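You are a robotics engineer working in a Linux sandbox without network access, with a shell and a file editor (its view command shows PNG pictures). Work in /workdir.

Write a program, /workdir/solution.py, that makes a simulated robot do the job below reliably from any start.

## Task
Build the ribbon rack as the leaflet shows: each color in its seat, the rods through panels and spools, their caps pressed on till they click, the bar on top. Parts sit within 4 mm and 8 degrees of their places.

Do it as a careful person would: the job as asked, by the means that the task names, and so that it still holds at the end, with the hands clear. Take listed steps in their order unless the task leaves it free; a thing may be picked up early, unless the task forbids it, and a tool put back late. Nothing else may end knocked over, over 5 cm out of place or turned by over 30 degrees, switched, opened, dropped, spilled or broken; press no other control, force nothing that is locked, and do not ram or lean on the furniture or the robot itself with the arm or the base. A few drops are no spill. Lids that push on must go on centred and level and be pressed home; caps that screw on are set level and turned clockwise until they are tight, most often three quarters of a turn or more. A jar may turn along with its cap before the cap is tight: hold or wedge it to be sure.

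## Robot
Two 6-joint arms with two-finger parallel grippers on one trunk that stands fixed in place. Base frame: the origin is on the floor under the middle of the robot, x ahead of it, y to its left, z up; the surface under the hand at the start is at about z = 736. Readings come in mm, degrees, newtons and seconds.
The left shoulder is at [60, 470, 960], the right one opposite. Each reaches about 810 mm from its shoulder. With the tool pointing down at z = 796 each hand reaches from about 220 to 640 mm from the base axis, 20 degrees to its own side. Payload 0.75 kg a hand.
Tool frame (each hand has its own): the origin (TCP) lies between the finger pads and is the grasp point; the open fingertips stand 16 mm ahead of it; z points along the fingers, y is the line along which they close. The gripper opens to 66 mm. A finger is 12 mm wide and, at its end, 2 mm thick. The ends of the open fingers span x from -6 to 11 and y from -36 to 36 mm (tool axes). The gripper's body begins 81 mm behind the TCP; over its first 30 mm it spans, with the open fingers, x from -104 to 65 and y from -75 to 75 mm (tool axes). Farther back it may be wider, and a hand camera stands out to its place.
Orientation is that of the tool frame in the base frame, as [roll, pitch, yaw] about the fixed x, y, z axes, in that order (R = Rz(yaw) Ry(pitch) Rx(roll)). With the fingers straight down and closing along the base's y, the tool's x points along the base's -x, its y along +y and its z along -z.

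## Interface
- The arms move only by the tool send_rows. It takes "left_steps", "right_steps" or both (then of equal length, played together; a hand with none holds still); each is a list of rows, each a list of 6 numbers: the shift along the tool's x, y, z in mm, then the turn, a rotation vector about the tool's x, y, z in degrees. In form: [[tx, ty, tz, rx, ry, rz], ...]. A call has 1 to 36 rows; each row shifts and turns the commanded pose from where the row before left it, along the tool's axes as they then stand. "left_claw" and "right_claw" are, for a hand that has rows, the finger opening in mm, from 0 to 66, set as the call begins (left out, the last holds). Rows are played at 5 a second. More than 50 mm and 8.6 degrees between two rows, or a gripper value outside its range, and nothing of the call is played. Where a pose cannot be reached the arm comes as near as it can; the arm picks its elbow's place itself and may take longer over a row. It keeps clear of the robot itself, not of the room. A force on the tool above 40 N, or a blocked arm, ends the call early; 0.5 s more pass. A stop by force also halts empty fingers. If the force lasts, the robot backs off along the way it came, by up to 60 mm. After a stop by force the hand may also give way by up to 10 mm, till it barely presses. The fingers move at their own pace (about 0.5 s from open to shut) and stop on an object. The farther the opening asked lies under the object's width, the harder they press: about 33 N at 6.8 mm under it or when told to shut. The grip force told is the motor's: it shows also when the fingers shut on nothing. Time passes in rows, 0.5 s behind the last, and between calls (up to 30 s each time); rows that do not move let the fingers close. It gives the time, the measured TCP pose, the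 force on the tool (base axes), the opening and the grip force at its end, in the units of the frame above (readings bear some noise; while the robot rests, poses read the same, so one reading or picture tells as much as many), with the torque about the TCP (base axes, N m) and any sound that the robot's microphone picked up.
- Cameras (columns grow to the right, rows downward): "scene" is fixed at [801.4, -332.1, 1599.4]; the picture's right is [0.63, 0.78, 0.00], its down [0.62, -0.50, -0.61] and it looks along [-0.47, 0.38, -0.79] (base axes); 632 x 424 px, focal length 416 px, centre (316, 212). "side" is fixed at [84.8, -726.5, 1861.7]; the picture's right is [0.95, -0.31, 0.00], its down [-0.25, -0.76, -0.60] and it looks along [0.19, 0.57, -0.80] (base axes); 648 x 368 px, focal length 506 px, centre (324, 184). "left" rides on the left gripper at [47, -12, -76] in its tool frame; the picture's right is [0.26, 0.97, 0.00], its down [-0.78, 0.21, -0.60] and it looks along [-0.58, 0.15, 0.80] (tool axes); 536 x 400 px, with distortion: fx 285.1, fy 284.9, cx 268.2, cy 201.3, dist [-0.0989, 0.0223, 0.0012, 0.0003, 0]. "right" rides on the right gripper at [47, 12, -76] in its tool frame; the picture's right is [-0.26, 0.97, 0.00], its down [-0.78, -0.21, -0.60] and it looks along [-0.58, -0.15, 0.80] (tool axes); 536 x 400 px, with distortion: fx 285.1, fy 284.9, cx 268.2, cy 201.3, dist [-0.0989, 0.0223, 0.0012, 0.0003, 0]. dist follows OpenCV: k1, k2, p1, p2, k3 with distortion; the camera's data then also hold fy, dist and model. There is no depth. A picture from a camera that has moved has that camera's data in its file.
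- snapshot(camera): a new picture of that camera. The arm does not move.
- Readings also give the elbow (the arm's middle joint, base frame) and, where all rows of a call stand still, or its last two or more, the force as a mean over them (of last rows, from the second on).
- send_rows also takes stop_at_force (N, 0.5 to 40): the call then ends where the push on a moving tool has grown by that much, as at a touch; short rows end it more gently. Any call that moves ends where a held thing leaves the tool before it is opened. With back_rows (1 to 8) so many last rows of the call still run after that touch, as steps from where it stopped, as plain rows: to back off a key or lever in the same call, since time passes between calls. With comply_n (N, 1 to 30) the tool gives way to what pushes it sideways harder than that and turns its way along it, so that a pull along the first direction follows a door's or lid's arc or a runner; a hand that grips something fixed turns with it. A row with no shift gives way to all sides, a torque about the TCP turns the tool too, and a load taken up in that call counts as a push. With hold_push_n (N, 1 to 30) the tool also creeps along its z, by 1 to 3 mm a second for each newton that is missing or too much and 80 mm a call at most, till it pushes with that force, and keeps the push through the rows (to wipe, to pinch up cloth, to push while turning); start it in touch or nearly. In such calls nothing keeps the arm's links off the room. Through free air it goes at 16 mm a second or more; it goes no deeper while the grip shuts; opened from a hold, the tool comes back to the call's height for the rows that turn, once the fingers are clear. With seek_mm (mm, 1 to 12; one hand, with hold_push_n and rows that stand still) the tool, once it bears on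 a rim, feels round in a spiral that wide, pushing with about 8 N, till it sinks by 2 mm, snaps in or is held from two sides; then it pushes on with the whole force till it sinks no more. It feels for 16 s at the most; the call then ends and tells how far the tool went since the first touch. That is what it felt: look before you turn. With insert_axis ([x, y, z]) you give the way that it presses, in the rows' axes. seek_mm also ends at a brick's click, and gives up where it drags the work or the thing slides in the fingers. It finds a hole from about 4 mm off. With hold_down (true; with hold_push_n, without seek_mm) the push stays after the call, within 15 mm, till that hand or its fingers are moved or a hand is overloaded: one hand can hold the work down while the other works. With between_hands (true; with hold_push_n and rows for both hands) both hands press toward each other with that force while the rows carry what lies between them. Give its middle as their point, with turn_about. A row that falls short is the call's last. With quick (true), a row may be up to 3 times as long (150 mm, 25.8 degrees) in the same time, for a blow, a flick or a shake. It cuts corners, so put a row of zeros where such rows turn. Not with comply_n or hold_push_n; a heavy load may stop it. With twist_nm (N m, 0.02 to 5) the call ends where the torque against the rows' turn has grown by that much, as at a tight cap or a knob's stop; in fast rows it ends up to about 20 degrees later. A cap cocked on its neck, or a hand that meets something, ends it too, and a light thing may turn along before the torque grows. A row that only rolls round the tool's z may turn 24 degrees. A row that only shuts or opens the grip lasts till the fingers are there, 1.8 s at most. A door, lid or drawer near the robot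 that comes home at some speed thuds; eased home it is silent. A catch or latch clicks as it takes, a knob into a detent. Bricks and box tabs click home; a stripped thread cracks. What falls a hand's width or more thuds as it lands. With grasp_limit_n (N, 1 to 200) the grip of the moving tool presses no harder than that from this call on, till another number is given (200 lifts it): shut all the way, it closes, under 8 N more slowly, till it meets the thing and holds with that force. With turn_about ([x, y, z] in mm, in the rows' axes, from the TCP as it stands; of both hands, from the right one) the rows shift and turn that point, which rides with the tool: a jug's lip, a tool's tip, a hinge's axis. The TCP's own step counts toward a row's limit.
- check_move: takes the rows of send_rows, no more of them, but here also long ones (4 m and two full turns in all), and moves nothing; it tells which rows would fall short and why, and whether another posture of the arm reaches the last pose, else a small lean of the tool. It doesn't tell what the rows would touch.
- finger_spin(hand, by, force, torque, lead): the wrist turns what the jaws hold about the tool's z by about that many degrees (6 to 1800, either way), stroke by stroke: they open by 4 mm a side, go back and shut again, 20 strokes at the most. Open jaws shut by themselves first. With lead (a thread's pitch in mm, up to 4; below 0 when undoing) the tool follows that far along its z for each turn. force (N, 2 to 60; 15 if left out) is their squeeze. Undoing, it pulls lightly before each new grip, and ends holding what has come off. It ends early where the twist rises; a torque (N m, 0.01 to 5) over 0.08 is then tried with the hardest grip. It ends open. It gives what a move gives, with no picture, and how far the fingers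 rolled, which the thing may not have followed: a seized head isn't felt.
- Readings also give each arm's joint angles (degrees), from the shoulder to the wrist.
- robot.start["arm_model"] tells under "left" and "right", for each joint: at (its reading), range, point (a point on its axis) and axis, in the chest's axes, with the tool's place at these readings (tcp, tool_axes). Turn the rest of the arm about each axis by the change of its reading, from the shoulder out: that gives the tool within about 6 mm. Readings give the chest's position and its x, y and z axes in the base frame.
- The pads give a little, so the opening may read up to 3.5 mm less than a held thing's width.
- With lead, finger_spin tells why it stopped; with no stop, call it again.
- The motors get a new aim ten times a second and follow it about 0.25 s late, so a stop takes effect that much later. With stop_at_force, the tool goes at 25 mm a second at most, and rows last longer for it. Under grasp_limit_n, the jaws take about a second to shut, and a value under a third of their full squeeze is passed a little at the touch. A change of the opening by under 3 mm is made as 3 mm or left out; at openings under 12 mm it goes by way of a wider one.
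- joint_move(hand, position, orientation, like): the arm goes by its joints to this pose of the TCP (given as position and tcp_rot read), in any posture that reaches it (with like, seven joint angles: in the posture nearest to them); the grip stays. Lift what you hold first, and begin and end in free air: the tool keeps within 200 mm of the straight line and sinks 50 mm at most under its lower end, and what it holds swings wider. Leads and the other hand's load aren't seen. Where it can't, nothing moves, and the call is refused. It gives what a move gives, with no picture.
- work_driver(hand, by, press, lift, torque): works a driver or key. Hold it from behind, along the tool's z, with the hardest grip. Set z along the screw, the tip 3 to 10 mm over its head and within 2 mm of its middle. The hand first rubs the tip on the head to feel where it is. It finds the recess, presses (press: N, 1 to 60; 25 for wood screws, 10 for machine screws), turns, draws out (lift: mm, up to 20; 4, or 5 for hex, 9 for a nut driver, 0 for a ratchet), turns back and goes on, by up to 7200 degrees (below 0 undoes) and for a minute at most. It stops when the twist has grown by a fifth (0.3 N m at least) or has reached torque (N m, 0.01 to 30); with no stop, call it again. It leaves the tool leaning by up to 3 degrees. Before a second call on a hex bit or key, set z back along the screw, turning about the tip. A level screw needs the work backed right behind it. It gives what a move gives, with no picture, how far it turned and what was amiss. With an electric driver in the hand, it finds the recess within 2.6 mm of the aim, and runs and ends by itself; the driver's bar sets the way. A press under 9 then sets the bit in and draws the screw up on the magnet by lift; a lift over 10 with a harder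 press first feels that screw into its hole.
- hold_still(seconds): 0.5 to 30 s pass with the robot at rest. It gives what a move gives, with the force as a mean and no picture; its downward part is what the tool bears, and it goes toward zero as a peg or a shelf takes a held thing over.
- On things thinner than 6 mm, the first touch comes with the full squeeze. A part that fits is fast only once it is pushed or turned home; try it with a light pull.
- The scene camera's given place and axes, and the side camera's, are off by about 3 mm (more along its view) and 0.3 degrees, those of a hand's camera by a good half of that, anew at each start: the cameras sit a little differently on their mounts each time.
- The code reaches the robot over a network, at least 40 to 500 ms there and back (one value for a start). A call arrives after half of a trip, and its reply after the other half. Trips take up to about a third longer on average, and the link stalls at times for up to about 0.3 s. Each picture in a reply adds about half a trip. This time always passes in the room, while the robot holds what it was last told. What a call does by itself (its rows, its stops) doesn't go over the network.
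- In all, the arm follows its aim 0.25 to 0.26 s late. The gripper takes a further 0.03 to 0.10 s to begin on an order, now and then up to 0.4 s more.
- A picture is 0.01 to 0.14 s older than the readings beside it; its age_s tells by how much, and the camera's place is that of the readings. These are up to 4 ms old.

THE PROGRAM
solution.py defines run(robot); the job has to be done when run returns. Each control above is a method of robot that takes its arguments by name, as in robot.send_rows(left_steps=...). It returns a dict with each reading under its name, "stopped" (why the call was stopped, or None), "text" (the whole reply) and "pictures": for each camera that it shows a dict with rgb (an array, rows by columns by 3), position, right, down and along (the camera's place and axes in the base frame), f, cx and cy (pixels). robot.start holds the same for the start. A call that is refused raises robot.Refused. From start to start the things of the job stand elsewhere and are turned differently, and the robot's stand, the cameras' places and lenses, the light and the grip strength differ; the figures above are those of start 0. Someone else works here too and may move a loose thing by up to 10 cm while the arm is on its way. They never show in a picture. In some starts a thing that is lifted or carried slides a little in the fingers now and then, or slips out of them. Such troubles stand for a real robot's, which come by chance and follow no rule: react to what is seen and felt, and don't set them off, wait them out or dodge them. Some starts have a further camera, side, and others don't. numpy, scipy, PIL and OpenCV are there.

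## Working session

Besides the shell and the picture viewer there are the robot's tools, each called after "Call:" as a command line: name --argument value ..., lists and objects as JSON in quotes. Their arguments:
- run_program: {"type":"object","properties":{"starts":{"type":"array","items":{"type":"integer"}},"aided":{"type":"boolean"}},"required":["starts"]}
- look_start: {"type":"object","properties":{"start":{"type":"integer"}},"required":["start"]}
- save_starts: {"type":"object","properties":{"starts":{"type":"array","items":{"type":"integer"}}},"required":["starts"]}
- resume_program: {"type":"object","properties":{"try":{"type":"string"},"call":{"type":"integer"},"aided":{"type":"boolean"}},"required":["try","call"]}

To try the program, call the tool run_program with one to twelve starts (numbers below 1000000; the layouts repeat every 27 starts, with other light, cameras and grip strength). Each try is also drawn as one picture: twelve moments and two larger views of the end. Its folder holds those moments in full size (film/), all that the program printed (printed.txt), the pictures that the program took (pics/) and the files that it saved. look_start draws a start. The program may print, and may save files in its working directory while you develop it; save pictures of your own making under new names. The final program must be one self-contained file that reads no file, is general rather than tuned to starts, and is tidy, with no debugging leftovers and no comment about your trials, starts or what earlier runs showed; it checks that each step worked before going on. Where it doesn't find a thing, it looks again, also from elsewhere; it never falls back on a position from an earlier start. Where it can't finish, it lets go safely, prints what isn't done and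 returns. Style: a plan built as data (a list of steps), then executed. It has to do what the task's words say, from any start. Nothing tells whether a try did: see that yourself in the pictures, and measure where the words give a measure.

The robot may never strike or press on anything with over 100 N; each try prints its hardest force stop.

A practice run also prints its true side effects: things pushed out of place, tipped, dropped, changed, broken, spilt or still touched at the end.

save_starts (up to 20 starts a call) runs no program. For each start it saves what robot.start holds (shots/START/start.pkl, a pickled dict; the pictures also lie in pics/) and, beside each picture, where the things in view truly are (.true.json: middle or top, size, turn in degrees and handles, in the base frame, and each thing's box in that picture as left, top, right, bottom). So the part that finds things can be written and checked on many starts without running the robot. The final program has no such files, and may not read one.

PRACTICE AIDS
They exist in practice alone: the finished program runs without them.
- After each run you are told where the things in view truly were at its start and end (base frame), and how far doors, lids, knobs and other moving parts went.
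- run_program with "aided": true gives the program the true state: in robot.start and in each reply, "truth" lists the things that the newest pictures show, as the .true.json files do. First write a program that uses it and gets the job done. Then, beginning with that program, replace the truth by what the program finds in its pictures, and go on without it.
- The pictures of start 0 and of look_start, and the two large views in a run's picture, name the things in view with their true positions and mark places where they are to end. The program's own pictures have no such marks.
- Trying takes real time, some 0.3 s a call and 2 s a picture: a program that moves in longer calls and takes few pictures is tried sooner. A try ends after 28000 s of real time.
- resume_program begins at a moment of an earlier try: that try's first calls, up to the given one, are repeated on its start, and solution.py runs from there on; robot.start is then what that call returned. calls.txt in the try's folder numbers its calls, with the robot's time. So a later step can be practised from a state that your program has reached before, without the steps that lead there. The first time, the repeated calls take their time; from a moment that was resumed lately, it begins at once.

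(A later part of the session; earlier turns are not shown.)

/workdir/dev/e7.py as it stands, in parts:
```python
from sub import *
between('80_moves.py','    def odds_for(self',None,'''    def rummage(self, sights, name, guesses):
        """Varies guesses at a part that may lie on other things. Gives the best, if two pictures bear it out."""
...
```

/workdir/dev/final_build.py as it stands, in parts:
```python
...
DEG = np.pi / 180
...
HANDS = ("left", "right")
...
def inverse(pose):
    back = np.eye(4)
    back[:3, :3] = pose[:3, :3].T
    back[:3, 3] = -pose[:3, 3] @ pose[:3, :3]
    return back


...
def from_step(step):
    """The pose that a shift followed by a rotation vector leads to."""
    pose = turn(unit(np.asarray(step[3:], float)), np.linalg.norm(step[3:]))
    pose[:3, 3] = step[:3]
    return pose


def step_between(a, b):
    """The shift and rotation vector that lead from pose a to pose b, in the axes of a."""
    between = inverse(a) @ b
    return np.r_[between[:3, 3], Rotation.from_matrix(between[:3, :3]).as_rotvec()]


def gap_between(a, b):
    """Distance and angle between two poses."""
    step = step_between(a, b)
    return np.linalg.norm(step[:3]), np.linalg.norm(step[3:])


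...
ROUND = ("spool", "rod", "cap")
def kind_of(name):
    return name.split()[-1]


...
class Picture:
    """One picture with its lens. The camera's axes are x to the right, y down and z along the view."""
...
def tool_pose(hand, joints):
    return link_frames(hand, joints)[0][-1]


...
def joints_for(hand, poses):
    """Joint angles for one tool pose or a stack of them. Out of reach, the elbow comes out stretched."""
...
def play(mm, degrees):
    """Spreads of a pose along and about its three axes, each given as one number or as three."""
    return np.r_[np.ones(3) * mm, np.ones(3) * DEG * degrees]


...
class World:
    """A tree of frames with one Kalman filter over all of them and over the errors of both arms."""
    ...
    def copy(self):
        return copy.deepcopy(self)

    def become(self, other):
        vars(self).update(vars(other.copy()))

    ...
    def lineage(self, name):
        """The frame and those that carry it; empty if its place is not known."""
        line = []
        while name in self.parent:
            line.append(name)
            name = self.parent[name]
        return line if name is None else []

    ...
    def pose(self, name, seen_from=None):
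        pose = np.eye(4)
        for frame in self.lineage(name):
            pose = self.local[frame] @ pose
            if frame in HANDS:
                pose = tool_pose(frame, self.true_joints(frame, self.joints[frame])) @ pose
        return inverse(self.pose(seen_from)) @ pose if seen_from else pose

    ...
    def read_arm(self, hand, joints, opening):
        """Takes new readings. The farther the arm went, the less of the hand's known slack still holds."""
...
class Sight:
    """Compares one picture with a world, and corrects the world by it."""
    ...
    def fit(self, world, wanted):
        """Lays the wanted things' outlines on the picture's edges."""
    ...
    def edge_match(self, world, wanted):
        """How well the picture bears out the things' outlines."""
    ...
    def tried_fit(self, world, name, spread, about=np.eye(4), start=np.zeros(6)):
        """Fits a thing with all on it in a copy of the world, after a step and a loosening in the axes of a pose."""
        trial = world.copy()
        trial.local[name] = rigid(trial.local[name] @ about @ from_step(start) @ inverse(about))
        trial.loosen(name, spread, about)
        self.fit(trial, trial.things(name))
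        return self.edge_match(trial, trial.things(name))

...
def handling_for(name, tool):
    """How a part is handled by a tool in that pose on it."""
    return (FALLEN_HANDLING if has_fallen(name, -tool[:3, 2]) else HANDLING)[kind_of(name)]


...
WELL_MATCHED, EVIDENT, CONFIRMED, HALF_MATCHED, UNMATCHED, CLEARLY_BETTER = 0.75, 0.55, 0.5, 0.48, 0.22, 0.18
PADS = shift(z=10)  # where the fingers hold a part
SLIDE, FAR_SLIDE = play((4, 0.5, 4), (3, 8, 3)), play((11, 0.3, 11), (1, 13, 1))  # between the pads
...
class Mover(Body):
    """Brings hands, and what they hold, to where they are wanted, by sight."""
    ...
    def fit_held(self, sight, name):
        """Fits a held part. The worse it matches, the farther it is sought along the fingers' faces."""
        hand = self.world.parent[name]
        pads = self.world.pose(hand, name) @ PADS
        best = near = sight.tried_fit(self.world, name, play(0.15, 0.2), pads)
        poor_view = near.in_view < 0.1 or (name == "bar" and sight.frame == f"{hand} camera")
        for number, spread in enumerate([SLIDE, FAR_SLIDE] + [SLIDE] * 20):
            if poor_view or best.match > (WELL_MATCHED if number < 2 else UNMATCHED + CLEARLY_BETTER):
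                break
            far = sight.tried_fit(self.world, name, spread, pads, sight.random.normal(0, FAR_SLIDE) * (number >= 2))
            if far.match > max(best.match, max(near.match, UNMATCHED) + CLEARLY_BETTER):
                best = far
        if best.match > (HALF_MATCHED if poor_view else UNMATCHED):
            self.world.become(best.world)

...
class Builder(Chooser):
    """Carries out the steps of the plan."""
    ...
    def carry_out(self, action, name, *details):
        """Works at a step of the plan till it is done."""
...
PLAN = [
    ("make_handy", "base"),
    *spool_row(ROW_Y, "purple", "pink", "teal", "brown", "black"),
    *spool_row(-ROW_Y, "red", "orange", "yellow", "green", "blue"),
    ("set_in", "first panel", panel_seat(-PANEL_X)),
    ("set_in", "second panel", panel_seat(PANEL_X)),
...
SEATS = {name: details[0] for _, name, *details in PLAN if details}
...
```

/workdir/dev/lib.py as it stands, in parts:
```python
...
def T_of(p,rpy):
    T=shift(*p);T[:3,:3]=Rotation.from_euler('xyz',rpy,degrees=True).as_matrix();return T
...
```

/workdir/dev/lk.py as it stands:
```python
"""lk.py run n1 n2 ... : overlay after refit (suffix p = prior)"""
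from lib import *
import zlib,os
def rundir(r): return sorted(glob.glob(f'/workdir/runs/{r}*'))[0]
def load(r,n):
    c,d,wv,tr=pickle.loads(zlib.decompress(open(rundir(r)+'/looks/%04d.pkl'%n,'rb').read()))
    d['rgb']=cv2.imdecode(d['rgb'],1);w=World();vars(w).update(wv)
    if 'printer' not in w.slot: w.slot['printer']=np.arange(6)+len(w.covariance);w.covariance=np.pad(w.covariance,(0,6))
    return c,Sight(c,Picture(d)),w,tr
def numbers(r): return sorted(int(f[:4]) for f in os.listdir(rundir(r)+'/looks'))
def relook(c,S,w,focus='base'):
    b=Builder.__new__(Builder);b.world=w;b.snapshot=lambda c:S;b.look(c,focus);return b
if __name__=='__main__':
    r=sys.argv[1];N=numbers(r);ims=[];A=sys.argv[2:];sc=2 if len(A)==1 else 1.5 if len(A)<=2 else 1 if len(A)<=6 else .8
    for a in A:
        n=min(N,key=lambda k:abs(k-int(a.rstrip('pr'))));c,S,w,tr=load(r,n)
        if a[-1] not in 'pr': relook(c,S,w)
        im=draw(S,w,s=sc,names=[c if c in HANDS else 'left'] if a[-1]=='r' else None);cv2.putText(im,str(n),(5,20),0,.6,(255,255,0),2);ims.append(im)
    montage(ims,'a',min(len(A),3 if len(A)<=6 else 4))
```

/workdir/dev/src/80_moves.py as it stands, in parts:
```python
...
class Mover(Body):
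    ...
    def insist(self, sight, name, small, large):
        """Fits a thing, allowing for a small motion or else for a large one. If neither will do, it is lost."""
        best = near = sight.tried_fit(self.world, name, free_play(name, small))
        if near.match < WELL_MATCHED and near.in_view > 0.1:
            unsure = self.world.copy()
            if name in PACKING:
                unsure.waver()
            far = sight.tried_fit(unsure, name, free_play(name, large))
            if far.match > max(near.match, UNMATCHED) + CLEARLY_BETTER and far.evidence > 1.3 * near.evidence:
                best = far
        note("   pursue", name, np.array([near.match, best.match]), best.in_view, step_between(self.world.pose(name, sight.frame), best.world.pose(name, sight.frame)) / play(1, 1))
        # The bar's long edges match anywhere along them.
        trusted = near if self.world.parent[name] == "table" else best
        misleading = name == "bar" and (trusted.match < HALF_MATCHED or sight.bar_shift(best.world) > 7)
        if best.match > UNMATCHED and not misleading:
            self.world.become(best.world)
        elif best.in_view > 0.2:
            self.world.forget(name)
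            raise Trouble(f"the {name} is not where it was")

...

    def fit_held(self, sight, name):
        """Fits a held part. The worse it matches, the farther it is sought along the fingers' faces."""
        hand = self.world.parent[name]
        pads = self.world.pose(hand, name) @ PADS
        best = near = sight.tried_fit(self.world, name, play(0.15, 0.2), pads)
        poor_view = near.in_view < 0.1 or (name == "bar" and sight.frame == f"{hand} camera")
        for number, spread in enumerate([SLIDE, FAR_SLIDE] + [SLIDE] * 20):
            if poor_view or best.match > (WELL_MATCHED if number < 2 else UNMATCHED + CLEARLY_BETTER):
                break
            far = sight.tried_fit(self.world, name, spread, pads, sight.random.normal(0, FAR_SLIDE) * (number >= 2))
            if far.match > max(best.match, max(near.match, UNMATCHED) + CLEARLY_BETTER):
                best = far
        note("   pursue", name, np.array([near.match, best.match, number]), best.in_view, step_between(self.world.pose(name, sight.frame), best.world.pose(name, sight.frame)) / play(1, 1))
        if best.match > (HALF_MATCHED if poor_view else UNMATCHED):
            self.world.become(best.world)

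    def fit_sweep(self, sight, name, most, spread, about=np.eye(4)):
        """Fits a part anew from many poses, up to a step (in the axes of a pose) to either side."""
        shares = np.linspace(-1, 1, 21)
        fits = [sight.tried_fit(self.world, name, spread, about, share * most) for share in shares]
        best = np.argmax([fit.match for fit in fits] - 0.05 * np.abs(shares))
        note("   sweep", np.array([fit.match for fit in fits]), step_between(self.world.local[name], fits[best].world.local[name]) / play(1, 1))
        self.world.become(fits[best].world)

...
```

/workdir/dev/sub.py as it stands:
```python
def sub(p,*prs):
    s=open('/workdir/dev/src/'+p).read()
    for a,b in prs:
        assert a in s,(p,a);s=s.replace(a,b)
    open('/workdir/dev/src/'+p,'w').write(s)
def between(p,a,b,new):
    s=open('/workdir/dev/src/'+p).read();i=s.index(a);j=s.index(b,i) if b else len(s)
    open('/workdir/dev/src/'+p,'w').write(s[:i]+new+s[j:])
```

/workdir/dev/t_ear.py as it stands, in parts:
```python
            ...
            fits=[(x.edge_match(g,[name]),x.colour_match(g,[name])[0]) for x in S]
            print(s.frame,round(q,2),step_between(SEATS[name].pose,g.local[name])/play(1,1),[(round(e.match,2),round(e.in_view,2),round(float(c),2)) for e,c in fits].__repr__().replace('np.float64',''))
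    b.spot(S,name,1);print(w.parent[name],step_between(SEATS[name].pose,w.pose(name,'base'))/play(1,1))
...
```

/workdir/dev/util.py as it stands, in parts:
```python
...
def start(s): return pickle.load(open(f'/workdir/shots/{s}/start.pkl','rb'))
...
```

View /workdir/v/a.png

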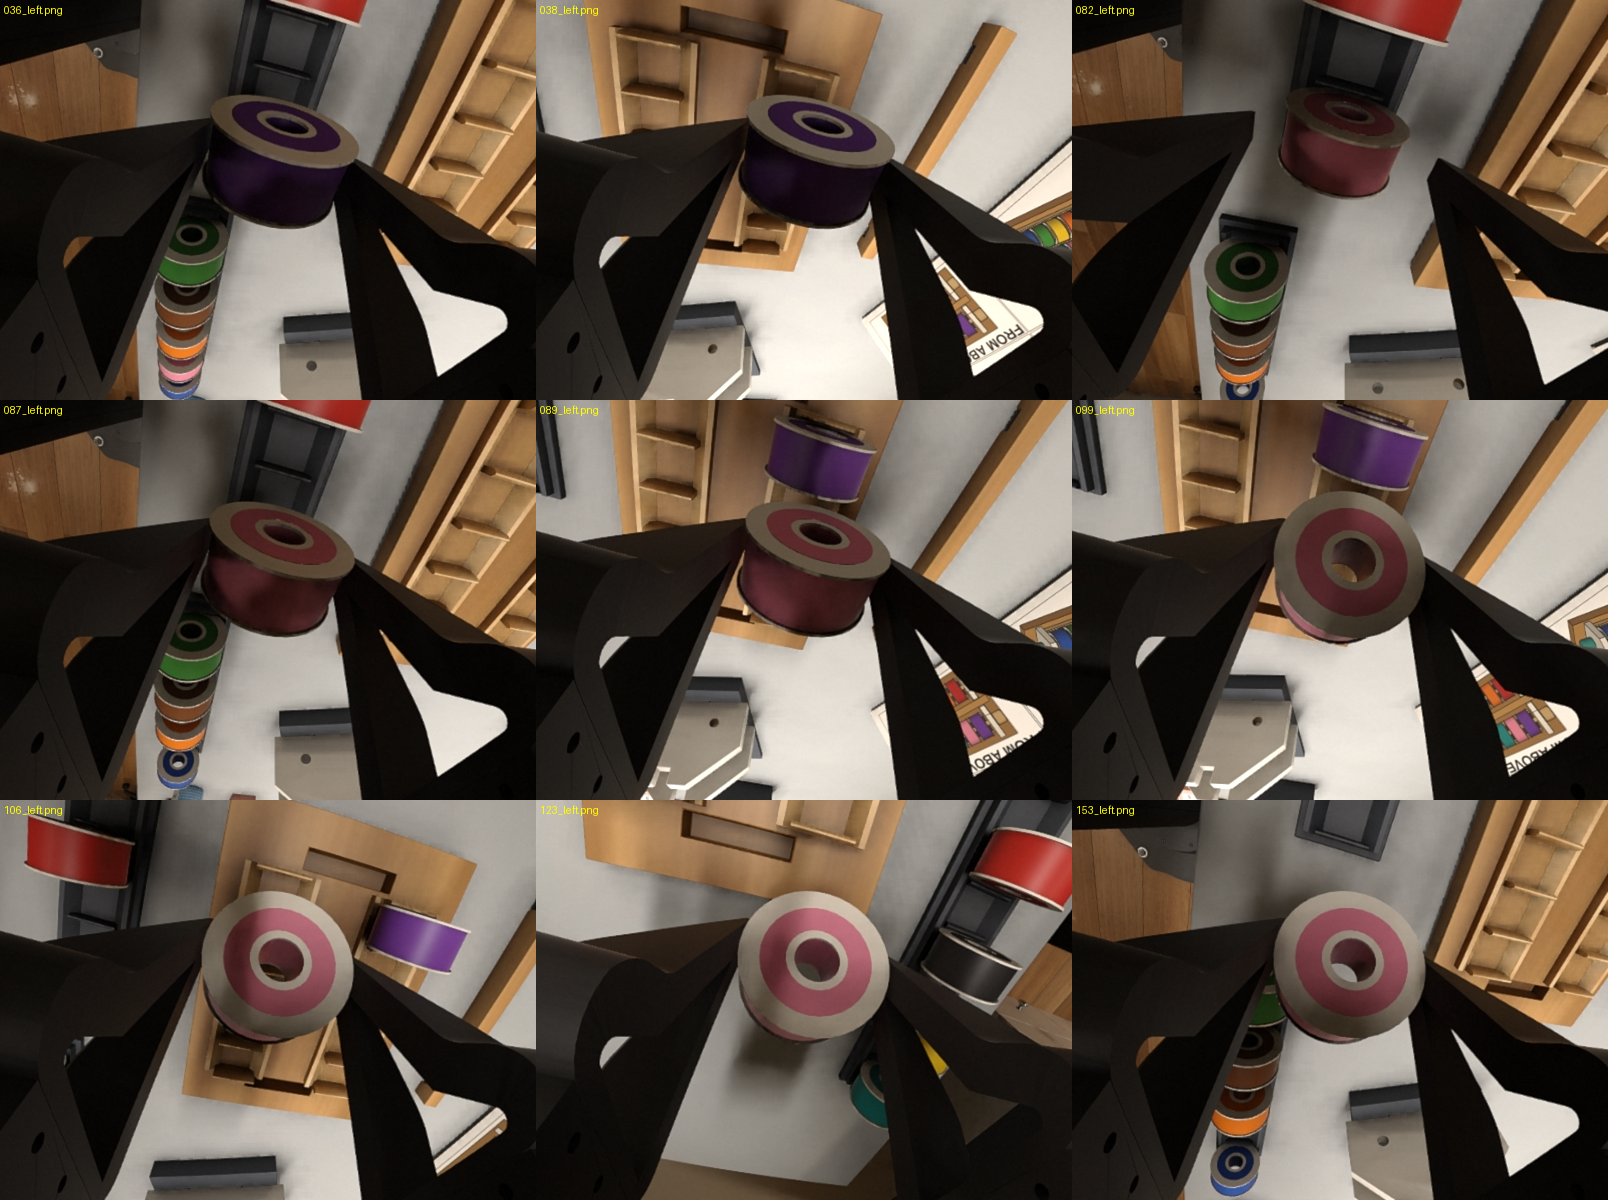

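Call:
save_starts --starts '[167]'

```text
shots/167: start.pkl, pics/000_scene.true.json, pics/000_right.true.json, pics/000_left.true.json, pics/000_side.true.json
```

```bash
cd /workdir/dev; cat ../runs/073_start167/pics/089_left.json; echo; cat ../runs/073_start167/pics/007_scene.json 2>&1 | head -5; echo; sed -n '/^class Picture/,/def project/p' src/30_picture.py
```

```text
{"position": [471.0, 184.6, 920.6], "right": [0.8738, 0.4853, -0.031], "down": [0.4045, -0.6897, 0.6006], "along": [0.2701, -0.5374, -0.7989], "f": 285.1, "cx": 268.2, "cy": 201.3, "fy": 284.9, "dist": [-0.0989, 0.0223, 0.0012, 0.0003, 0], "model": "radial", "age_s": 0.029}
{"position": [-169.5, -418.2, 1406.5], "right": [0.7148, -0.6993, 0.0], "down": [-0.4208, -0.4302, -0.7987], "along": [0.5585, 0.5709, -0.6018], "f": 568.3, "cx": 316.0, "cy": 212.0, "age_s": 0.045}
class Picture:
    """One picture with its lens. The camera's axes are x to the right, y down and z along the view."""

    def __init__(self, data):
        self.rgb = cv2.GaussianBlur(np.asarray(data["rgb"], np.float32), (0, 0), 0.7)
        self.size = np.array(self.rgb.shape[1::-1])
        self.focal = np.array([data["f"], data.get("fy", data["f"])], float)
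        self.centre = np.array([data["cx"], data["cy"]], float) - 0.5
        self.bend = np.array(data.get("dist", np.zeros(5)), float)
        self.told_pose = rigid(np.c_[data["right"], data["down"], data["along"], data["position"]])

    def _bent(self, flat):
        k1, k2, p1, p2, k3 = self.bend
        x, y = flat[..., 0], flat[..., 1]
        r2 = x * x + y * y
        radial = 1 + r2 * (k1 + r2 * (k2 + r2 * k3))
        return np.stack([x * radial + 2 * p1 * x * y + p2 * (r2 + 2 * x * x),
                         y * radial + p1 * (r2 + 2 * y * y) + 2 * p2 * x * y], -1)

    def project(self, points):
```

```bash
cd /workdir/dev; export OMP_NUM_THREADS=1 OPENBLAS_NUM_THREADS=1; cat > replay.py <<'E'
"""replay.py RUN [last picture]: runs the program on a clean run's recorded pictures; saves looks to runs/R<run>"""
from lib import *
import lib,os,zlib
from PIL import Image
R='/workdir/runs/'+sys.argv[1];st=start(int(R.split('start')[1]));LASTPIC=int(sys.argv[2]) if len(sys.argv)>2 else 9999
OUT='/workdir/runs/9'+sys.argv[1];os.makedirs(OUT+'/looks',exist_ok=True)
num=lambda f:int(os.path.basename(f).split('_')[0])
pics=sorted((f for f in glob.glob(R+'/pics/*.png') if num(f)),key=num);cur=[0]
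def note(*a):
    f=lambda x:('%.2f'%x) if isinstance(x,(float,np.floating)) else '('+' '.join(map(f,x))+')' if isinstance(x,tuple) else str(x)
    if 'align' not in a[0]: print('[%d]'%cur[0],*map(f,a),flush=True)
lib.note=note
mount={h:inverse(T_of(st[h+'_position'],st[h+'_tcp_rot']))@Picture(st['pictures'][h]).told_pose for h in HANDS}
class Rb: start=st;Refused=KeyError
class B(Builder):
    def regain_track(s,h): pass
    def follow(s,hand,waypoints,pace,claw=None,**k):
        s.world.read_arm(hand,waypoints[-1].copy(),s.world.opening[hand] if claw is None else claw)
    def set_claw(s,hand,o): s.world.opening[hand]=o or s.width
    def grasp(s,hand,name,aim): s.width=handling_for(name,aim).width;super().grasp(hand,name,aim)
    def snapshot(s,camera):
        f=pics.pop(0);cur[0]=num(f)
        if cur[0]>LASTPIC: sys.exit()
        assert camera in f.split('/')[-1],(camera,f)
        d=json.load(open(f[:-3]+'json'));d['rgb']=np.array(Image.open(f).convert('RGB'));p=Picture(d)
        if camera in HANDS:
            T=p.told_pose@inverse(mount[camera]);g=step_between(tool_pose(camera,s.world.joints[camera]),T)/play(1,1)
            if np.abs(g).max()>3: note('OFF',g)
            s.world.joints[camera]=joints_for(camera,T)
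        d['rgb']=cv2.imencode('.png',d['rgb'])[1]
        open(OUT+'/looks/%04d.pkl'%cur[0],'wb').write(zlib.compress(pickle.dumps((camera,d,vars(s.world),None)),1))
        return Sight(camera,p)
b=B(Rb)
for step in PLAN: note('STEP',step[1]);b.carry_out(*step)
E
python replay.py 073_start167 99 | cut -c1-170 | grep -v search
```

```text
[0] STEP base
[23] STEP purple spool
[23] choice 0.08 left base [-52.4  36.   41.4] lean 6.00
[27]    pursue first tray [0.63 0.63] 0.31 [-2.77  0.13  2.8  -0.06 -0.43 -0.18]
[27]    pursue purple spool [0.66 0.66] 1.00 [ 0.05  0.03  0.03  0.01 -0.21  0.  ]
[29] OFF [ 0.19  0.87  0.76 -0.3  -5.37  0.05]
[29]    pursue first tray [0.76 0.76] 0.29 [-0.97 -0.44  1.28 -0.07  0.31  0.07]
[29] grasp purple spool 45 0.00
[36] OFF [-2.11 -0.83  0.59 -0.12 -5.17  0.54]
[36]    pursue purple spool [0.8 0.8 0. ] 1.00 [-2.86  0.06  0.8  -0.    6.17  0.86]
[36]    pursue first tray [0.93 0.93] 0.13 [-0.74 -0.28  0.73 -0.    0.41 -0.13]
[36] in hand [-2.84  0.07  0.73  0.    6.13  0.87]
[38]    pursue purple spool [0.73 0.73 2.  ] 1.00 [-0.04  0.03 -0.1   0.    0.11 -0.  ]
[38]    pursue base [0.98 0.98] 0.41 [ 2.08 -0.05 -0.01  0.06 -0.1  -0.18]
[41]    pursue purple spool [0.73 0.73 2.  ] 1.00 [-0.01 -0.01  0.06 -0.    0.    0.03]
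[41]    pursue base [0.96 0.96] 0.42 [-0.1  -0.    0.29  0.02  0.05 -0.01]
[44]    pursue purple spool [0.71 0.71 2.  ] 0.96 [ 0.05  0.01  0.04  0.   -0.21  0.03]
[44]    pursue base [0.98 0.98] 0.44 [ 0.16 -0.1   0.4  -0.02  0.08 -0.02]
[44]  stage -0.50 [ 0.53 -0.06  0.49] [ 0.07 -0.3  -0.21]
[49]    pursue base [0.8 0.8] 0.80 [ 0.12  0.05  0.07  0.02  0.24 -0.18]
[49]    pursue purple spool [0.67 0.67] 0.96 [ 0.17  0.47  0.13 -0.   -0.33  0.28]
[49] seated purple spool [0.17 0.45 0.18] 0.43 (0.67 0.96) (0.89 1.00)
[49] STEP pink spool
[49] choice 3.10 right first tray [104.8   0.   28.5] lean 10.00
[53]    pursue second tray [0.74 0.74] 0.85 [-0.7  -0.15 -1.9  -0.25  0.29 -0.1 ]
[53]    pursue pink spool [0.78 0.78] 0.98 [-0.04  0.   -0.01 -0.01  0.16  0.05]
[56]    pursue second tray [0.8 0.8] 0.87 [-0.45 -0.33 -0.09  0.01  0.06  0.  ]
[56] grasp pink spool 45 0.10
[61] OFF [-2.45 -3.06 -1.09  0.43 -0.23  0.23]
[61]    pursue pink spool [0.81 0.81 0.  ] 1.00 [-0.98 -0.05  0.22  0.    0.34 -0.05]
[61]    pursue second tray [0.88 0.88] 0.39 [-0.26  0.82  0.49 -0.03  0.12  0.11]
[61] in hand [-0.97 -0.05  0.19  0.    0.34 -0.06]
[63]    pursue pink spool [0.64 0.64 2.  ] 1.00 [-0.08  0.05  0.06  0.01  0.13 -0.07]
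[63]    pursue first tray [0.84 0.84] 0.61 [-0.47 -4.03  1.6  -0.23  0.21  0.06]
[66]    pursue pink spool [0.78 0.78 0.  ] 1.00 [-0.01  0.02  0.04  0.01 -0.01 -0.02]
[66]    pursue first tray [0.84 0.84] 0.73 [ 0.17 -0.69  0.35 -0.02  0.16  0.03]
[71]    pursue pink spool [0.77 0.77 0.  ] 0.96 [ 0.03 -0.02 -0.04  0.02  0.05  0.05]
[71]    pursue first tray [0.68 0.68] 0.85 [ 0.08 -0.36 -0.13 -0.03 -0.2   0.02]
[71]  stage -0.50 [-0.03 -0.9  -0.03] [-0.14  0.05  0.02]
[76] OFF [ 2.14  1.39  3.03 -0.54  0.15 -0.05]
[76]    pursue first tray [0.79 0.79] 1.00 [ 0.08  0.65  0.56 -0.1   0.09  0.07]
[76]    pursue pink spool [0.78 0.78] 0.98 [ 0.19 -0.32 -0.07 -0.   -0.78 -0.1 ]
[76] seated pink spool [-0.19  0.32 -0.02] 0.78 (0.78 0.98) (1.00 0.97)
[76] choice 0.10 left base [-26.2  36.   41.4] lean 2.00
[80]    pursue first tray [0.65 0.65] 0.28 [-2.51 -1.39  1.36 -0.27  0.43 -0.04]
[80]    pursue pink spool [0.54 0.54] 0.99 [-0.08 -0.03  0.02  0.01  0.23 -0.  ]
[82]    pursue first tray [0.75 0.75] 0.31 [-0.12  0.26 -0.42 -0.06 -0.14 -0.09]
[82] grasp pink spool 45 0.00
[87]    pursue pink spool [0.77 0.77 0.  ] 1.00 [ 0.25  0.05  0.03 -0.    0.24 -0.29]
[87]    pursue first tray [0.91 0.91] 0.14 [-0.37 -0.21  0.23 -0.03  0.27 -0.15]
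[87] in hand [ 0.25  0.04  0.03  0.    0.24 -0.28]
[89] OFF [ 2.71  3.19 -0.52 -0.08  0.01 -0.32]
[89]    pursue pink spool [0.74 0.74 2.  ] 1.00 [-0.01  0.02 -0.01 -0.    0.1   0.01]
[89]    pursue base [0.72 0.72] 0.49 [ 0.98  0.79 -0.26  0.22  0.11 -0.04]
[99] OFF [ -1.71  -2.32 -33.66   0.09  -0.12   0.19]
[99]    pursue pink spool [ 0.2   0.43 13.  ] 1.00 [ -8.96   0.21 -24.11  -0.38 -14.53   0.45]
[99]    pursue base [0.75 0.75] 0.58 [-1.08  0.28  0.23  0.08  0.03  0.05]
Trouble with the pink spool: the pink spool has slid in the fingers
[99] TROUBLE the pink spool has slid in the fingers
[99] choice 0.27 left base [-26.2  36.   41.4] lean 12.20
```

```bash
cd /workdir/dev; export OMP_NUM_THREADS=1 OPENBLAS_NUM_THREADS=1; python - <<'E'
import glob,re,collections,pickle
C=collections.Counter();L=[]
for f in sorted(glob.glob('/workdir/runs/0*/log.txt')):
    for l in open(f):
        m=re.match(r'\[(\d+)\]\s+pursue ([a-z ]+) \[\s*([\d.]+)\s+([\d.]+)\s+([\d.]+)\s*\] ([\d.]+)',l)
        if m:
            k=m[2].split()[-1];C[k,'all']+=1
            if float(m[5])>=3: C[k,'far']+=1;L.append((f.split('/')[3],int(m[1]),m[2],float(m[3]),float(m[4]),float(m[5])))
print(sorted(C.items()));print(len(L));print(L[:80]);pickle.dump(L,open('/tmp/farheld.pkl','wb'))
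E
cat t_slide.py | head -40
```

```text
[(('bar', 'all'), 1440), (('bar', 'far'), 15), (('base', 'all'), 16), (('cap', 'all'), 618), (('cap', 'far'), 7), (('panel', 'all'), 2151), (('panel', 'far'), 18), (('rod', 'all'), 1180), (('rod', 'far'), 14), (('spool', 'all'), 2918), (('spool', 'far'), 4)]
58
[('026_start14', 456, 'first panel', 0.35, 0.67, 4.0), ('026_start17', 743, 'first rod', 0.36, 0.36, 21.0), ('026_start18', 681, 'first rod', 0.02, 0.5, 12.0), ('026_start18', 687, 'first rod', 0.01, 0.01, 21.0), ('027_start18', 312, 'second panel', 0.38, 0.38, 21.0), ('027_start20', 424, 'second cap', 0.36, 0.36, 21.0), ('027_start21', 291, 'first panel', 0.31, 0.31, 21.0), ('027_start21', 299, 'first panel', 0.18, 0.41, 7.0), ('027_start21', 307, 'first panel', 0.34, 0.34, 21.0), ('027_start21', 315, 'first panel', 0.16, 0.16, 21.0), ('027_start21', 334, 'first panel', 0.12, 0.12, 21.0), ('027_start21', 363, 'first panel', 0.38, 0.38, 21.0), ('027_start21', 373, 'first panel', 0.35, 0.54, 3.0), ('027_start21', 381, 'first panel', 0.15, 0.15, 21.0), ('027_start21', 400, 'first panel', 0.09, 0.92, 16.0), ('027_start21', 401, 'first panel', 0.0, 0.0, 21.0), ('027_start22', 152, 'pink spool', 0.0, 0.0, 21.0), ('027_start22', 154, 'pink spool', 0.2, 0.4, 10.0), ('027_start23', 313, 'second panel', 0.4, 0.4, 21.0), ('027_start26', 481, 'bar', 0.38, 0.38, 21.0), ('028_start21', 119, 'brown spool', 0.31, 0.89, 5.0), ('028_start33', 488, 'bar', 0.35, 0.35, 21.0), ('028_start33', 491, 'bar', 0.38, 0.38, 21.0), ('028_start36', 403, 'first rod', 0.39, 0.39, 21.0), ('028_start36', 410, 'first rod', 0.39, 0.39, 21.0), ('031_start39', 331, 'first rod', 0.36, 0.36, 21.0), ('031_start39', 449, 'second cap', 0.38, 0.38, 21.0), ('031_start39', 483, 'bar', 0.39, 0.39, 21.0), ('031_start46',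 362, 'first rod', 0.34, 0.34, 21.0), ('031_start46', 496, 'bar', 0.34, 0.34, 21.0), ('031_start46', 499, 'bar', 0.25, 0.25, 21.0), ('034_start51', 342, 'first rod', 0.22, 0.22, 21.0), ('034_start51', 374, 'second rod', 0.26, 0.26, 21.0), ('034_start52', 472, 'second cap', 0.35, 0.35, 21.0), ('034_start53', 29, 'purple spool', 0.4, 0.71, 3.0), ('034_start53', 510, 'bar', 0.32, 0.32, 21.0), ('034_start57', 391, 'first cap', 0.4, 0.4, 21.0), ('034_start59', 434, 'first cap', 0.4, 0.4, 21.0), ('034_start63', 481, 'first cap', 0.32, 0.32, 21.0), ('038_start63', 597, 'first cap', 0.32, 0.32, 21.0), ('041_start51', 410, 'first rod', 0.25, 0.25, 21.0), ('041_start51', 440, 'second rod', 0.29, 0.29, 21.0), ('043_start57', 474, 'bar', 0.33, 0.33, 21.0), ('046_start56', 457, 'second panel', 0.07, 0.58, 6.0), ('046_start56', 465, 'second panel', 0.0, 0.0, 21.0), ('046_start56', 468, 'second panel', 0.0, 0.0, 21.0), ('046_start56', 660, 'bar', 0.35, 0.35, 21.0), ('046_start56', 663, 'bar', 0.35, 0.35, 21.0), ('047_start66', 316, 'first rod', 0.36, 0.36, 21.0), ('047_start68', 368, 'second rod', 0.33, 0.33, 21.0), ('047_start71', 373, 'first rod', 0.38, 0.38, 21.0), ('047_start73', 505, 'bar', 0.35, 0.35, 21.0), ('047_start73', 508, 'bar', 0.29, 0.53, 21.0), ('047_start73', 516, 'bar', 0.28, 0.74, 4.0), ('047_start73', 527, 'bar', 0.34, 0.63, 3.0), ('047_start75', 296, 'first panel', 0.4, 0.4, 21.0), ('048_start73', 607, 'bar', 0.4, 0.4, 21.0), ('065_start156', 346, 'second panel', 0.09, 0.57, 4.0)]
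from lk import *
CEN=dict(spool=(0,0,0),panel=(0,0,33),rod=(77.3,0,0),bar=(0,0,9))
def tname(n): return {'spool':n.split()[0]+' ribbon','panel':'end panel','rod':'wooden rod','bar':'tie bar'}.get(kind_of(n))
def err(w,tr,n):
    if not tname(n) or not tr: return None
    c=apply(w.pose(n),CEN[kind_of(n)]);T=[np.array(t['centre'],float) for t in tr if tname(n) in t['name']]
    B=[np.array(t['centre'],float) for t in tr if 'rack base' in t['name']]
    if not T or not B or not w.lineage('base'): return None
    e=min((t-c-(B[0]-apply(w.pose('base'),(0,0,16))) for t in T),key=np.linalg.norm)
    return e if np.linalg.norm(e)<45 else None
if __name__=='__main__':
  for r in sys.argv[1:]:
    for d in sorted(glob.glob('/workdir/runs/%s*'%r)):
        r_=d.split('/')[-1]+'/';out={}
        for k in numbers(r_[:-1]) if 0 else sorted(int(f[:4]) for f in os.listdir(d+'/looks')):
            c,dd,wv,tr=pickle.loads(zlib.decompress(open(d+'/looks/%04d.pkl'%k,'rb').read()));w=World.__new__(World);vars(w).update(wv)
            for n in w.things('left')+w.things('right'):
                e=err(w,tr,n)
                if e is not None and np.linalg.norm(e)>4.5: out.setdefault(n,[]).append('%d:%s'%(k,e.round().astype(int)))
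        print(r_,{n:(len(v),v[:2]) for n,v in out.items()})
```

```bash
cd /workdir/dev; export OMP_NUM_THREADS=1 OPENBLAS_NUM_THREADS=1; cat > t_turn.py <<'E'
from lk import *
import lib,collections,multiprocessing as mp
lib.note=lambda *a:None
def new(self,sight,name,ev=0):
    hand=self.world.parent[name];pads=self.world.pose(hand,name)@PADS
    best=near=sight.tried_fit(self.world,name,play(.15,.2),pads)
    poor=near.in_view<.1 or (name=='bar' and sight.frame==f'{hand} camera')
    tries=[(SLIDE,np.zeros(6)),(FAR_SLIDE,np.zeros(6))]
    if near.match<HALF_MATCHED:
        tries+=[(SLIDE,sight.random.normal(0,FAR_SLIDE)) for _ in range(20)]
        tries+=[(SLIDE,sight.random.normal(play(0,a*Y),SLIDE)) for a in range(-80,81,5)]
    for spread,st in tries:
        if poor or best.match>WELL_MATCHED: break
        far=sight.tried_fit(self.world,name,spread,pads,st)
        if far.match>max(best.match,max(near.match,UNMATCHED)+CLEARLY_BETTER) and far.evidence>ev*best.evidence: best=far
    if best.match>(HALF_MATCHED if poor else UNMATCHED): self.world.become(best.world)
def gap(name,hand,A,B):
    P=inverse(A)@PADS;d=np.linalg.norm((B@P-A@P)[:3,3])
    if kind_of(name) in ROUND: return np.linalg.norm((A-B)[:3,3]),np.arccos(min(1,abs(A[:3,0]@B[:3,0])))/DEG
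    return d,gap_between(A,B)[1]/DEG
F=dict(old=Mover.fit_held,new=new,ev=lambda s,a,b:new(s,a,b,1))
def job(a):
    r,n,name,pert=a
    try: c,S,w,tr=load(r+'/',n) if 0 else load(r,n)
    except Exception as e: return None
    if w.parent.get(name) not in HANDS: return None
    hand=w.parent[name];A=w.local[name].copy();out={}
    if pert is not None:
        if c!=hand: return None
        P=w.pose(hand,name)@PADS;w.local[name]=A@P@from_step(pert)@inverse(P)
    for k,f in F.items():
        b=Builder.__new__(Builder);b.world=w.copy();S.random=np.random.default_rng(0);t=time.time();f(b,S,name)
        out[k]=(*gap(name,hand,A,b.world.local[name]),S.edge_match(b.world,[name]).match,time.time()-t)
    return a,out
if __name__=='__main__':
    print(job(('9073_start167',99,'pink spool',None))[1].__repr__().replace('np.float64',''))
    L=collections.defaultdict(list);low=[]
    for f in sorted(glob.glob('/workdir/runs/0[3-6]*/log.txt')):
        for l in open(f):
            m=re.match(r'\[(\d+)\]\s+pursue ([a-z ]+) \[\s*([\d.]+)\s+([\d.]+)\s+([\d.]+)\s*\] ([\d.]+)',l)
            if m:
                e=(f.split('/')[3],int(m[1]),m[2])
                if float(m[3])<.48: low.append((*e,None))
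                elif m[3]==m[4]: L[m[2].split()[-1]].append(e)
    rg=np.random.default_rng(1);print(len(low))
    with mp.Pool(2) as p:
        for k in ('spool','panel','cap','rod'):
            J=[(*L[k][i],play(rg.normal(0,(4,0,4)),(0,rg.choice((-1,1))*rg.uniform(20,65),0))) for i in rg.choice(len(L[k]),50 if k=='panel' else 30)]
            R=[o for o in p.map(job,J) if o]
            print(k,len(R),{f:(int(sum(o[f][0]<4 and o[f][1]<6 for _,o in R)),round(np.mean([o[f][3] for _,o in R]).item(),1)) for f in F},flush=True)
        R=[o for o in p.map(job,low[-150:]) if o]
        for a,o in R:
            if any(v[0]>4 or v[1]>6 for v in o.values()): print(a[:3],{f:np.round(v[:3],2).tolist() for f,v in o.items()})
        print(len(R))
E
timeout 570 python t_turn.py 2>&1 | cut -c1-260
```

```text
{'old': ((25.715559609509597), (14.543030538342013), (0.43383211727235943), 1.683821678161621), 'new': ((2.913904999729016), (36.49333265931334), (0.8884939517110615), 4.525488376617432), 'ev': ((2.913904999729016), (36.49333265931334), (0.8884939517110615), 4
249
spool 30 {'old': (10, 1.6), 'new': (29, 4.7), 'ev': (29, 4.8)}
panel 28 {'old': (2, 0.6), 'new': (12, 1.9), 'ev': (12, 1.9)}
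cap 30 {'old': (4, 0.7), 'new': (13, 3.6), 'ev': (13, 3.7)}
rod 30 {'old': (2, 1.2), 'new': (26, 4.5), 'ev': (24, 4.5)}
```

```bash
cd /workdir/dev; export OMP_NUM_THREADS=1 OPENBLAS_NUM_THREADS=1; sed -e "s/for k in ('spool','panel','cap','rod'):/for k in ():/" -e "s/low\[-150:\]/low/" -e "s/,ev=lambda s,a,b:new(s,a,b,1)//" t_turn.py > t_turn2.py; python t_turn2.py > /tmp/turn2.txt 2>&1; cut -c1-200 /tmp/turn2.txt
```

```text
{'old': ((25.715559609509597), (14.543030538342013), (0.43383211727235943), 1.8030452728271484), 'new': ((2.913904999729016), (36.49333265931334), (0.8884939517110615), 4.779069185256958)}
249
('030_start21', 122, 'brown spool') {'old': [1.46, 18.17, 0.93], 'new': [1.55, 18.17, 0.91]}
('031_start43', 73, 'purple spool') {'old': [4.18, 7.77, 0.74], 'new': [4.16, 7.86, 0.75]}
('031_start44', 334, 'second panel') {'old': [0.43, 0.44, 0.47], 'new': [5.46, 7.81, 0.78]}
('034_start52', 269, 'first panel') {'old': [4.51, 1.68, 0.7], 'new': [5.72, 1.42, 0.8]}
('034_start59', 262, 'first panel') {'old': [12.73, 0.68, 0.68], 'new': [15.69, 3.13, 0.74]}
('034_start62', 29, 'purple spool') {'old': [3.78, 8.16, 0.72], 'new': [3.81, 8.25, 0.73]}
('034_start63', 334, 'second panel') {'old': [15.52, 1.54, 0.69], 'new': [15.52, 1.54, 0.69]}
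('034_start63', 461, 'first cap') {'old': [8.57, 2.98, 0.53], 'new': [7.6, 24.78, 0.57]}
('041_start51', 410, 'first rod') {'old': [0.5, 0.85, 0.25], 'new': [5.87, 33.1, 0.44]}
('045_start52', 527, 'bar') {'old': [1.65, 10.72, 0.87], 'new': [1.65, 10.76, 0.88]}
('046_start56', 457, 'second panel') {'old': [16.7, 3.7, 0.65], 'new': [36.78, 0.96, 0.23]}
('046_start56', 458, 'second panel') {'old': [392.61, 1.16, 0.44], 'new': [392.61, 1.16, 0.44]}
('046_start56', 466, 'second panel') {'old': [382.66, 1.69, 0.39], 'new': [382.66, 1.69, 0.39]}
('046_start56', 468, 'second panel') {'old': [359.51, 12.01, 0.42], 'new': [0.0, 0.0, 0.69]}
('046_start56', 469, 'second panel') {'old': [383.26, 1.5, 0.43], 'new': [383.26, 1.5, 0.43]}
('046_start56', 480, 'second panel') {'old': [384.1, 2.57, 0.4], 'new': [384.1, 2.57, 0.4]}
('046_start56', 483, 'second panel') {'old': [383.37, 1.24, 0.45], 'new': [383.37, 1.24, 0.45]}
('047_start64', 31, 'purple spool') {'old': [4.5, 2.05, 0.71], 'new': [4.58, 2.04, 0.73]}
('047_start70', 269, 'blue spool') {'old': [0.56, 15.63, 0.82], 'new': [0.56, 15.64, 0.82]}
('047_start73', 122, 'brown spool') {'old': [1.95, 3.51, 0.67], 'new': [23.23, 0.43, 0.78]}
('047_start73', 207, 'yellow spool') {'old': [1.15, 10.85, 0.79], 'new': [1.15, 10.85, 0.79]}
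('047_start73', 238, 'green spool') {'old': [0.06, 0.56, 0.41], 'new': [4.14, 0.45, 0.79]}
('047_start73', 242, 'green spool') {'old': [2.63, 4.47, 0.61], 'new': [24.11, 1.33, 0.75]}
('047_start75', 471, 'second cap') {'old': [5.21, 1.59, 0.8], 'new': [5.21, 1.59, 0.8]}
('048_start73', 595, 'bar') {'old': [0.51, 4.59, 0.66], 'new': [1.6, 11.84, 0.68]}
('048_start73', 610, 'bar') {'old': [8.91, 1.43, 0.7], 'new': [8.91, 1.43, 0.7]}
('055_start131', 612, 'bar') {'old': [7.14, 2.97, 0.89], 'new': [7.14, 2.97, 0.89]}
('065_start153', 319, 'second panel') {'old': [1.03, 0.59, 0.71], 'new': [4.5, 3.23, 0.81]}
('065_start156', 346, 'second panel') {'old': [20.32, 9.21, 0.59], 'new': [22.66, 9.37, 0.49]}
('065_start156', 493, 'second cap') {'old': [4.58, 1.19, 0.53], 'new': [3.93, 8.46, 0.53]}
249
```

```bash
cd /workdir/dev; export OMP_NUM_THREADS=1 OPENBLAS_NUM_THREADS=1; PYTHONPATH=. python - <<'E'
from sub import *
import re
old=open('src/80_moves.py').read();old=old[old.index('    def fit_held'):old.index('    def fit_sweep')]
sub('80_moves.py',('''                best = far
        note("   pursue", name, np.array([near.match, best.match, number])''','''                best = far
        if best.match < HALF_MATCHED and not poor_view:  # a knock may have turned it far
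            starts = [sight.random.normal(play(0, angle * Y), SLIDE) for angle in range(-80, 81, 4)]
            fits = [sight.tried_fit(self.world, name, SLIDE, pads, start) for start in starts]
            fits = [fit for fit in fits if fit.match > HALF_MATCHED + CLEARLY_BETTER and fit.evidence > best.evidence]
            best = max(fits, key=lambda fit: fit.match, default=best)
        note("   pursue", name, np.array([near.match, best.match, number])'''))
s=open('t_turn.py').read()
import textwrap
s=s[:s.index('def new')]+textwrap.dedent(old).replace('def fit_held','def old').replace('note(','print and (')+s[s.index('def gap'):]
s=re.sub(r'F=dict\(.*','F=dict(old=old,new=Mover.fit_held)',s).replace('low[-150:]','low').replace("if any(v[0]>4 or v[1]>6 for v in o.values())","if abs(o['old'][2]-o['new'][2])>.02")
open('t_turn3.py','w').write(s)
E
python t_turn3.py > /tmp/turn3.txt 2>&1; cut -c1-200 /tmp/turn3.txt
```

```text
{'old': ((25.715559609509597), (14.543030538342013), (0.43383211727235943), 1.5367379188537598), 'new': ((2.930284399023516), (36.596504400710614), (0.9007276810976698), 5.70569109916687)}
249
spool 30 {'old': (10, 1.5), 'new': (23, 3.9)}
panel 28 {'old': (2, 0.5), 'new': (6, 1.1)}
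cap 30 {'old': (4, 0.6), 'new': (10, 1.7)}
rod 30 {'old': (2, 1.2), 'new': (11, 3.6)}
('034_start56', 379, 'second panel') {'old': [0.31, 0.24, 0.42], 'new': [2.05, 7.25, 0.68]}
('047_start73', 118, 'brown spool') {'old': [0.02, 0.02, 0.42], 'new': [1.1, 2.81, 0.76]}
('047_start73', 238, 'green spool') {'old': [0.06, 0.56, 0.41], 'new': [3.81, 0.66, 0.82]}
249
```

```bash
cd /workdir/dev; export OMP_NUM_THREADS=1 OPENBLAS_NUM_THREADS=1; PYTHONPATH=. python - <<'E'
from sub import *
between('80_moves.py','        if best.match < HALF_MATCHED and not poor_view:','        note("   pursue", name, np.array([near.match, best.match, number])','''        if near.match < HALF_MATCHED and best.match < WELL_MATCHED and not poor_view:  # a knock may have turned it far
            starts = [sight.random.normal(play(0, angle * Y), SLIDE) for angle in range(-80, 81, 4)]
            far = max((sight.tried_fit(self.world, name, SLIDE, pads, start) for start in starts),
                      key=lambda fit: fit.match)
            if far.match > max(best.match, HALF_MATCHED) + CLEARLY_BETTER and far.evidence > best.evidence:
                best = far
''')
E
cat > t_nb.py <<'E'
from lk import *
hi=[];lo=[]
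for d in sorted(glob.glob('/workdir/runs/0[3-6]*/log.txt')):
    d=os.path.dirname(d);N=set()
    for l in open(d+'/log.txt'):
        m=re.match(r'\[(\d+)\]\s+pursue ([a-z]+ spool) \[\s*([\d.]+)\s+([\d.]+)\s+([\d.]+)\s*\]',l)
        if m: N.add((int(m[1]),m[2]))
    for n,name in N:
        try: c,dd,wv,tr=pickle.loads(zlib.decompress(open(d+'/looks/%04d.pkl'%n,'rb').read()))
        except Exception: continue
        w=World.__new__(World);vars(w).update(wv)
        if not w.lineage('base'): continue
        o=w.pose(name,'base')[:3,3]-SEATS[name].pose[:3,3]
        if np.abs(o[:2]).max()<13: (hi if o[2]>42 else lo if o[2]>12 else []).append(o)
for a in (hi,lo):
    a=np.array(a);print(len(a),a.mean(0),a.std(0),np.percentile(a[:,0],[0,1,5,50,95,99,100]),np.percentile(a[:,2],[0,1,5,50,95,99,100]))
E
python t_nb.py & python t_turn3.py > /tmp/turn3.txt 2>&1; wait; cut -c1-200 /tmp/turn3.txt
```

```text
406 [-0.44  0.24 56.19] [1.24 1.27 1.15] [-5.31 -3.42 -2.4  -0.42  1.62  2.49  3.46] [49.86 53.14 54.42 56.21 57.81 58.57 59.72]
425 [ 0.02  0.25 21.61] [1.16 1.09 1.86] [-3.65 -2.74 -1.72  0.01  1.92  2.82  6.09] [12.06 13.01 19.14 21.83 23.79 25.08 25.43]
Still running in the background as job /tmp/bash_jobs.1000/eddf5ec681fd (pid 22361).
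```

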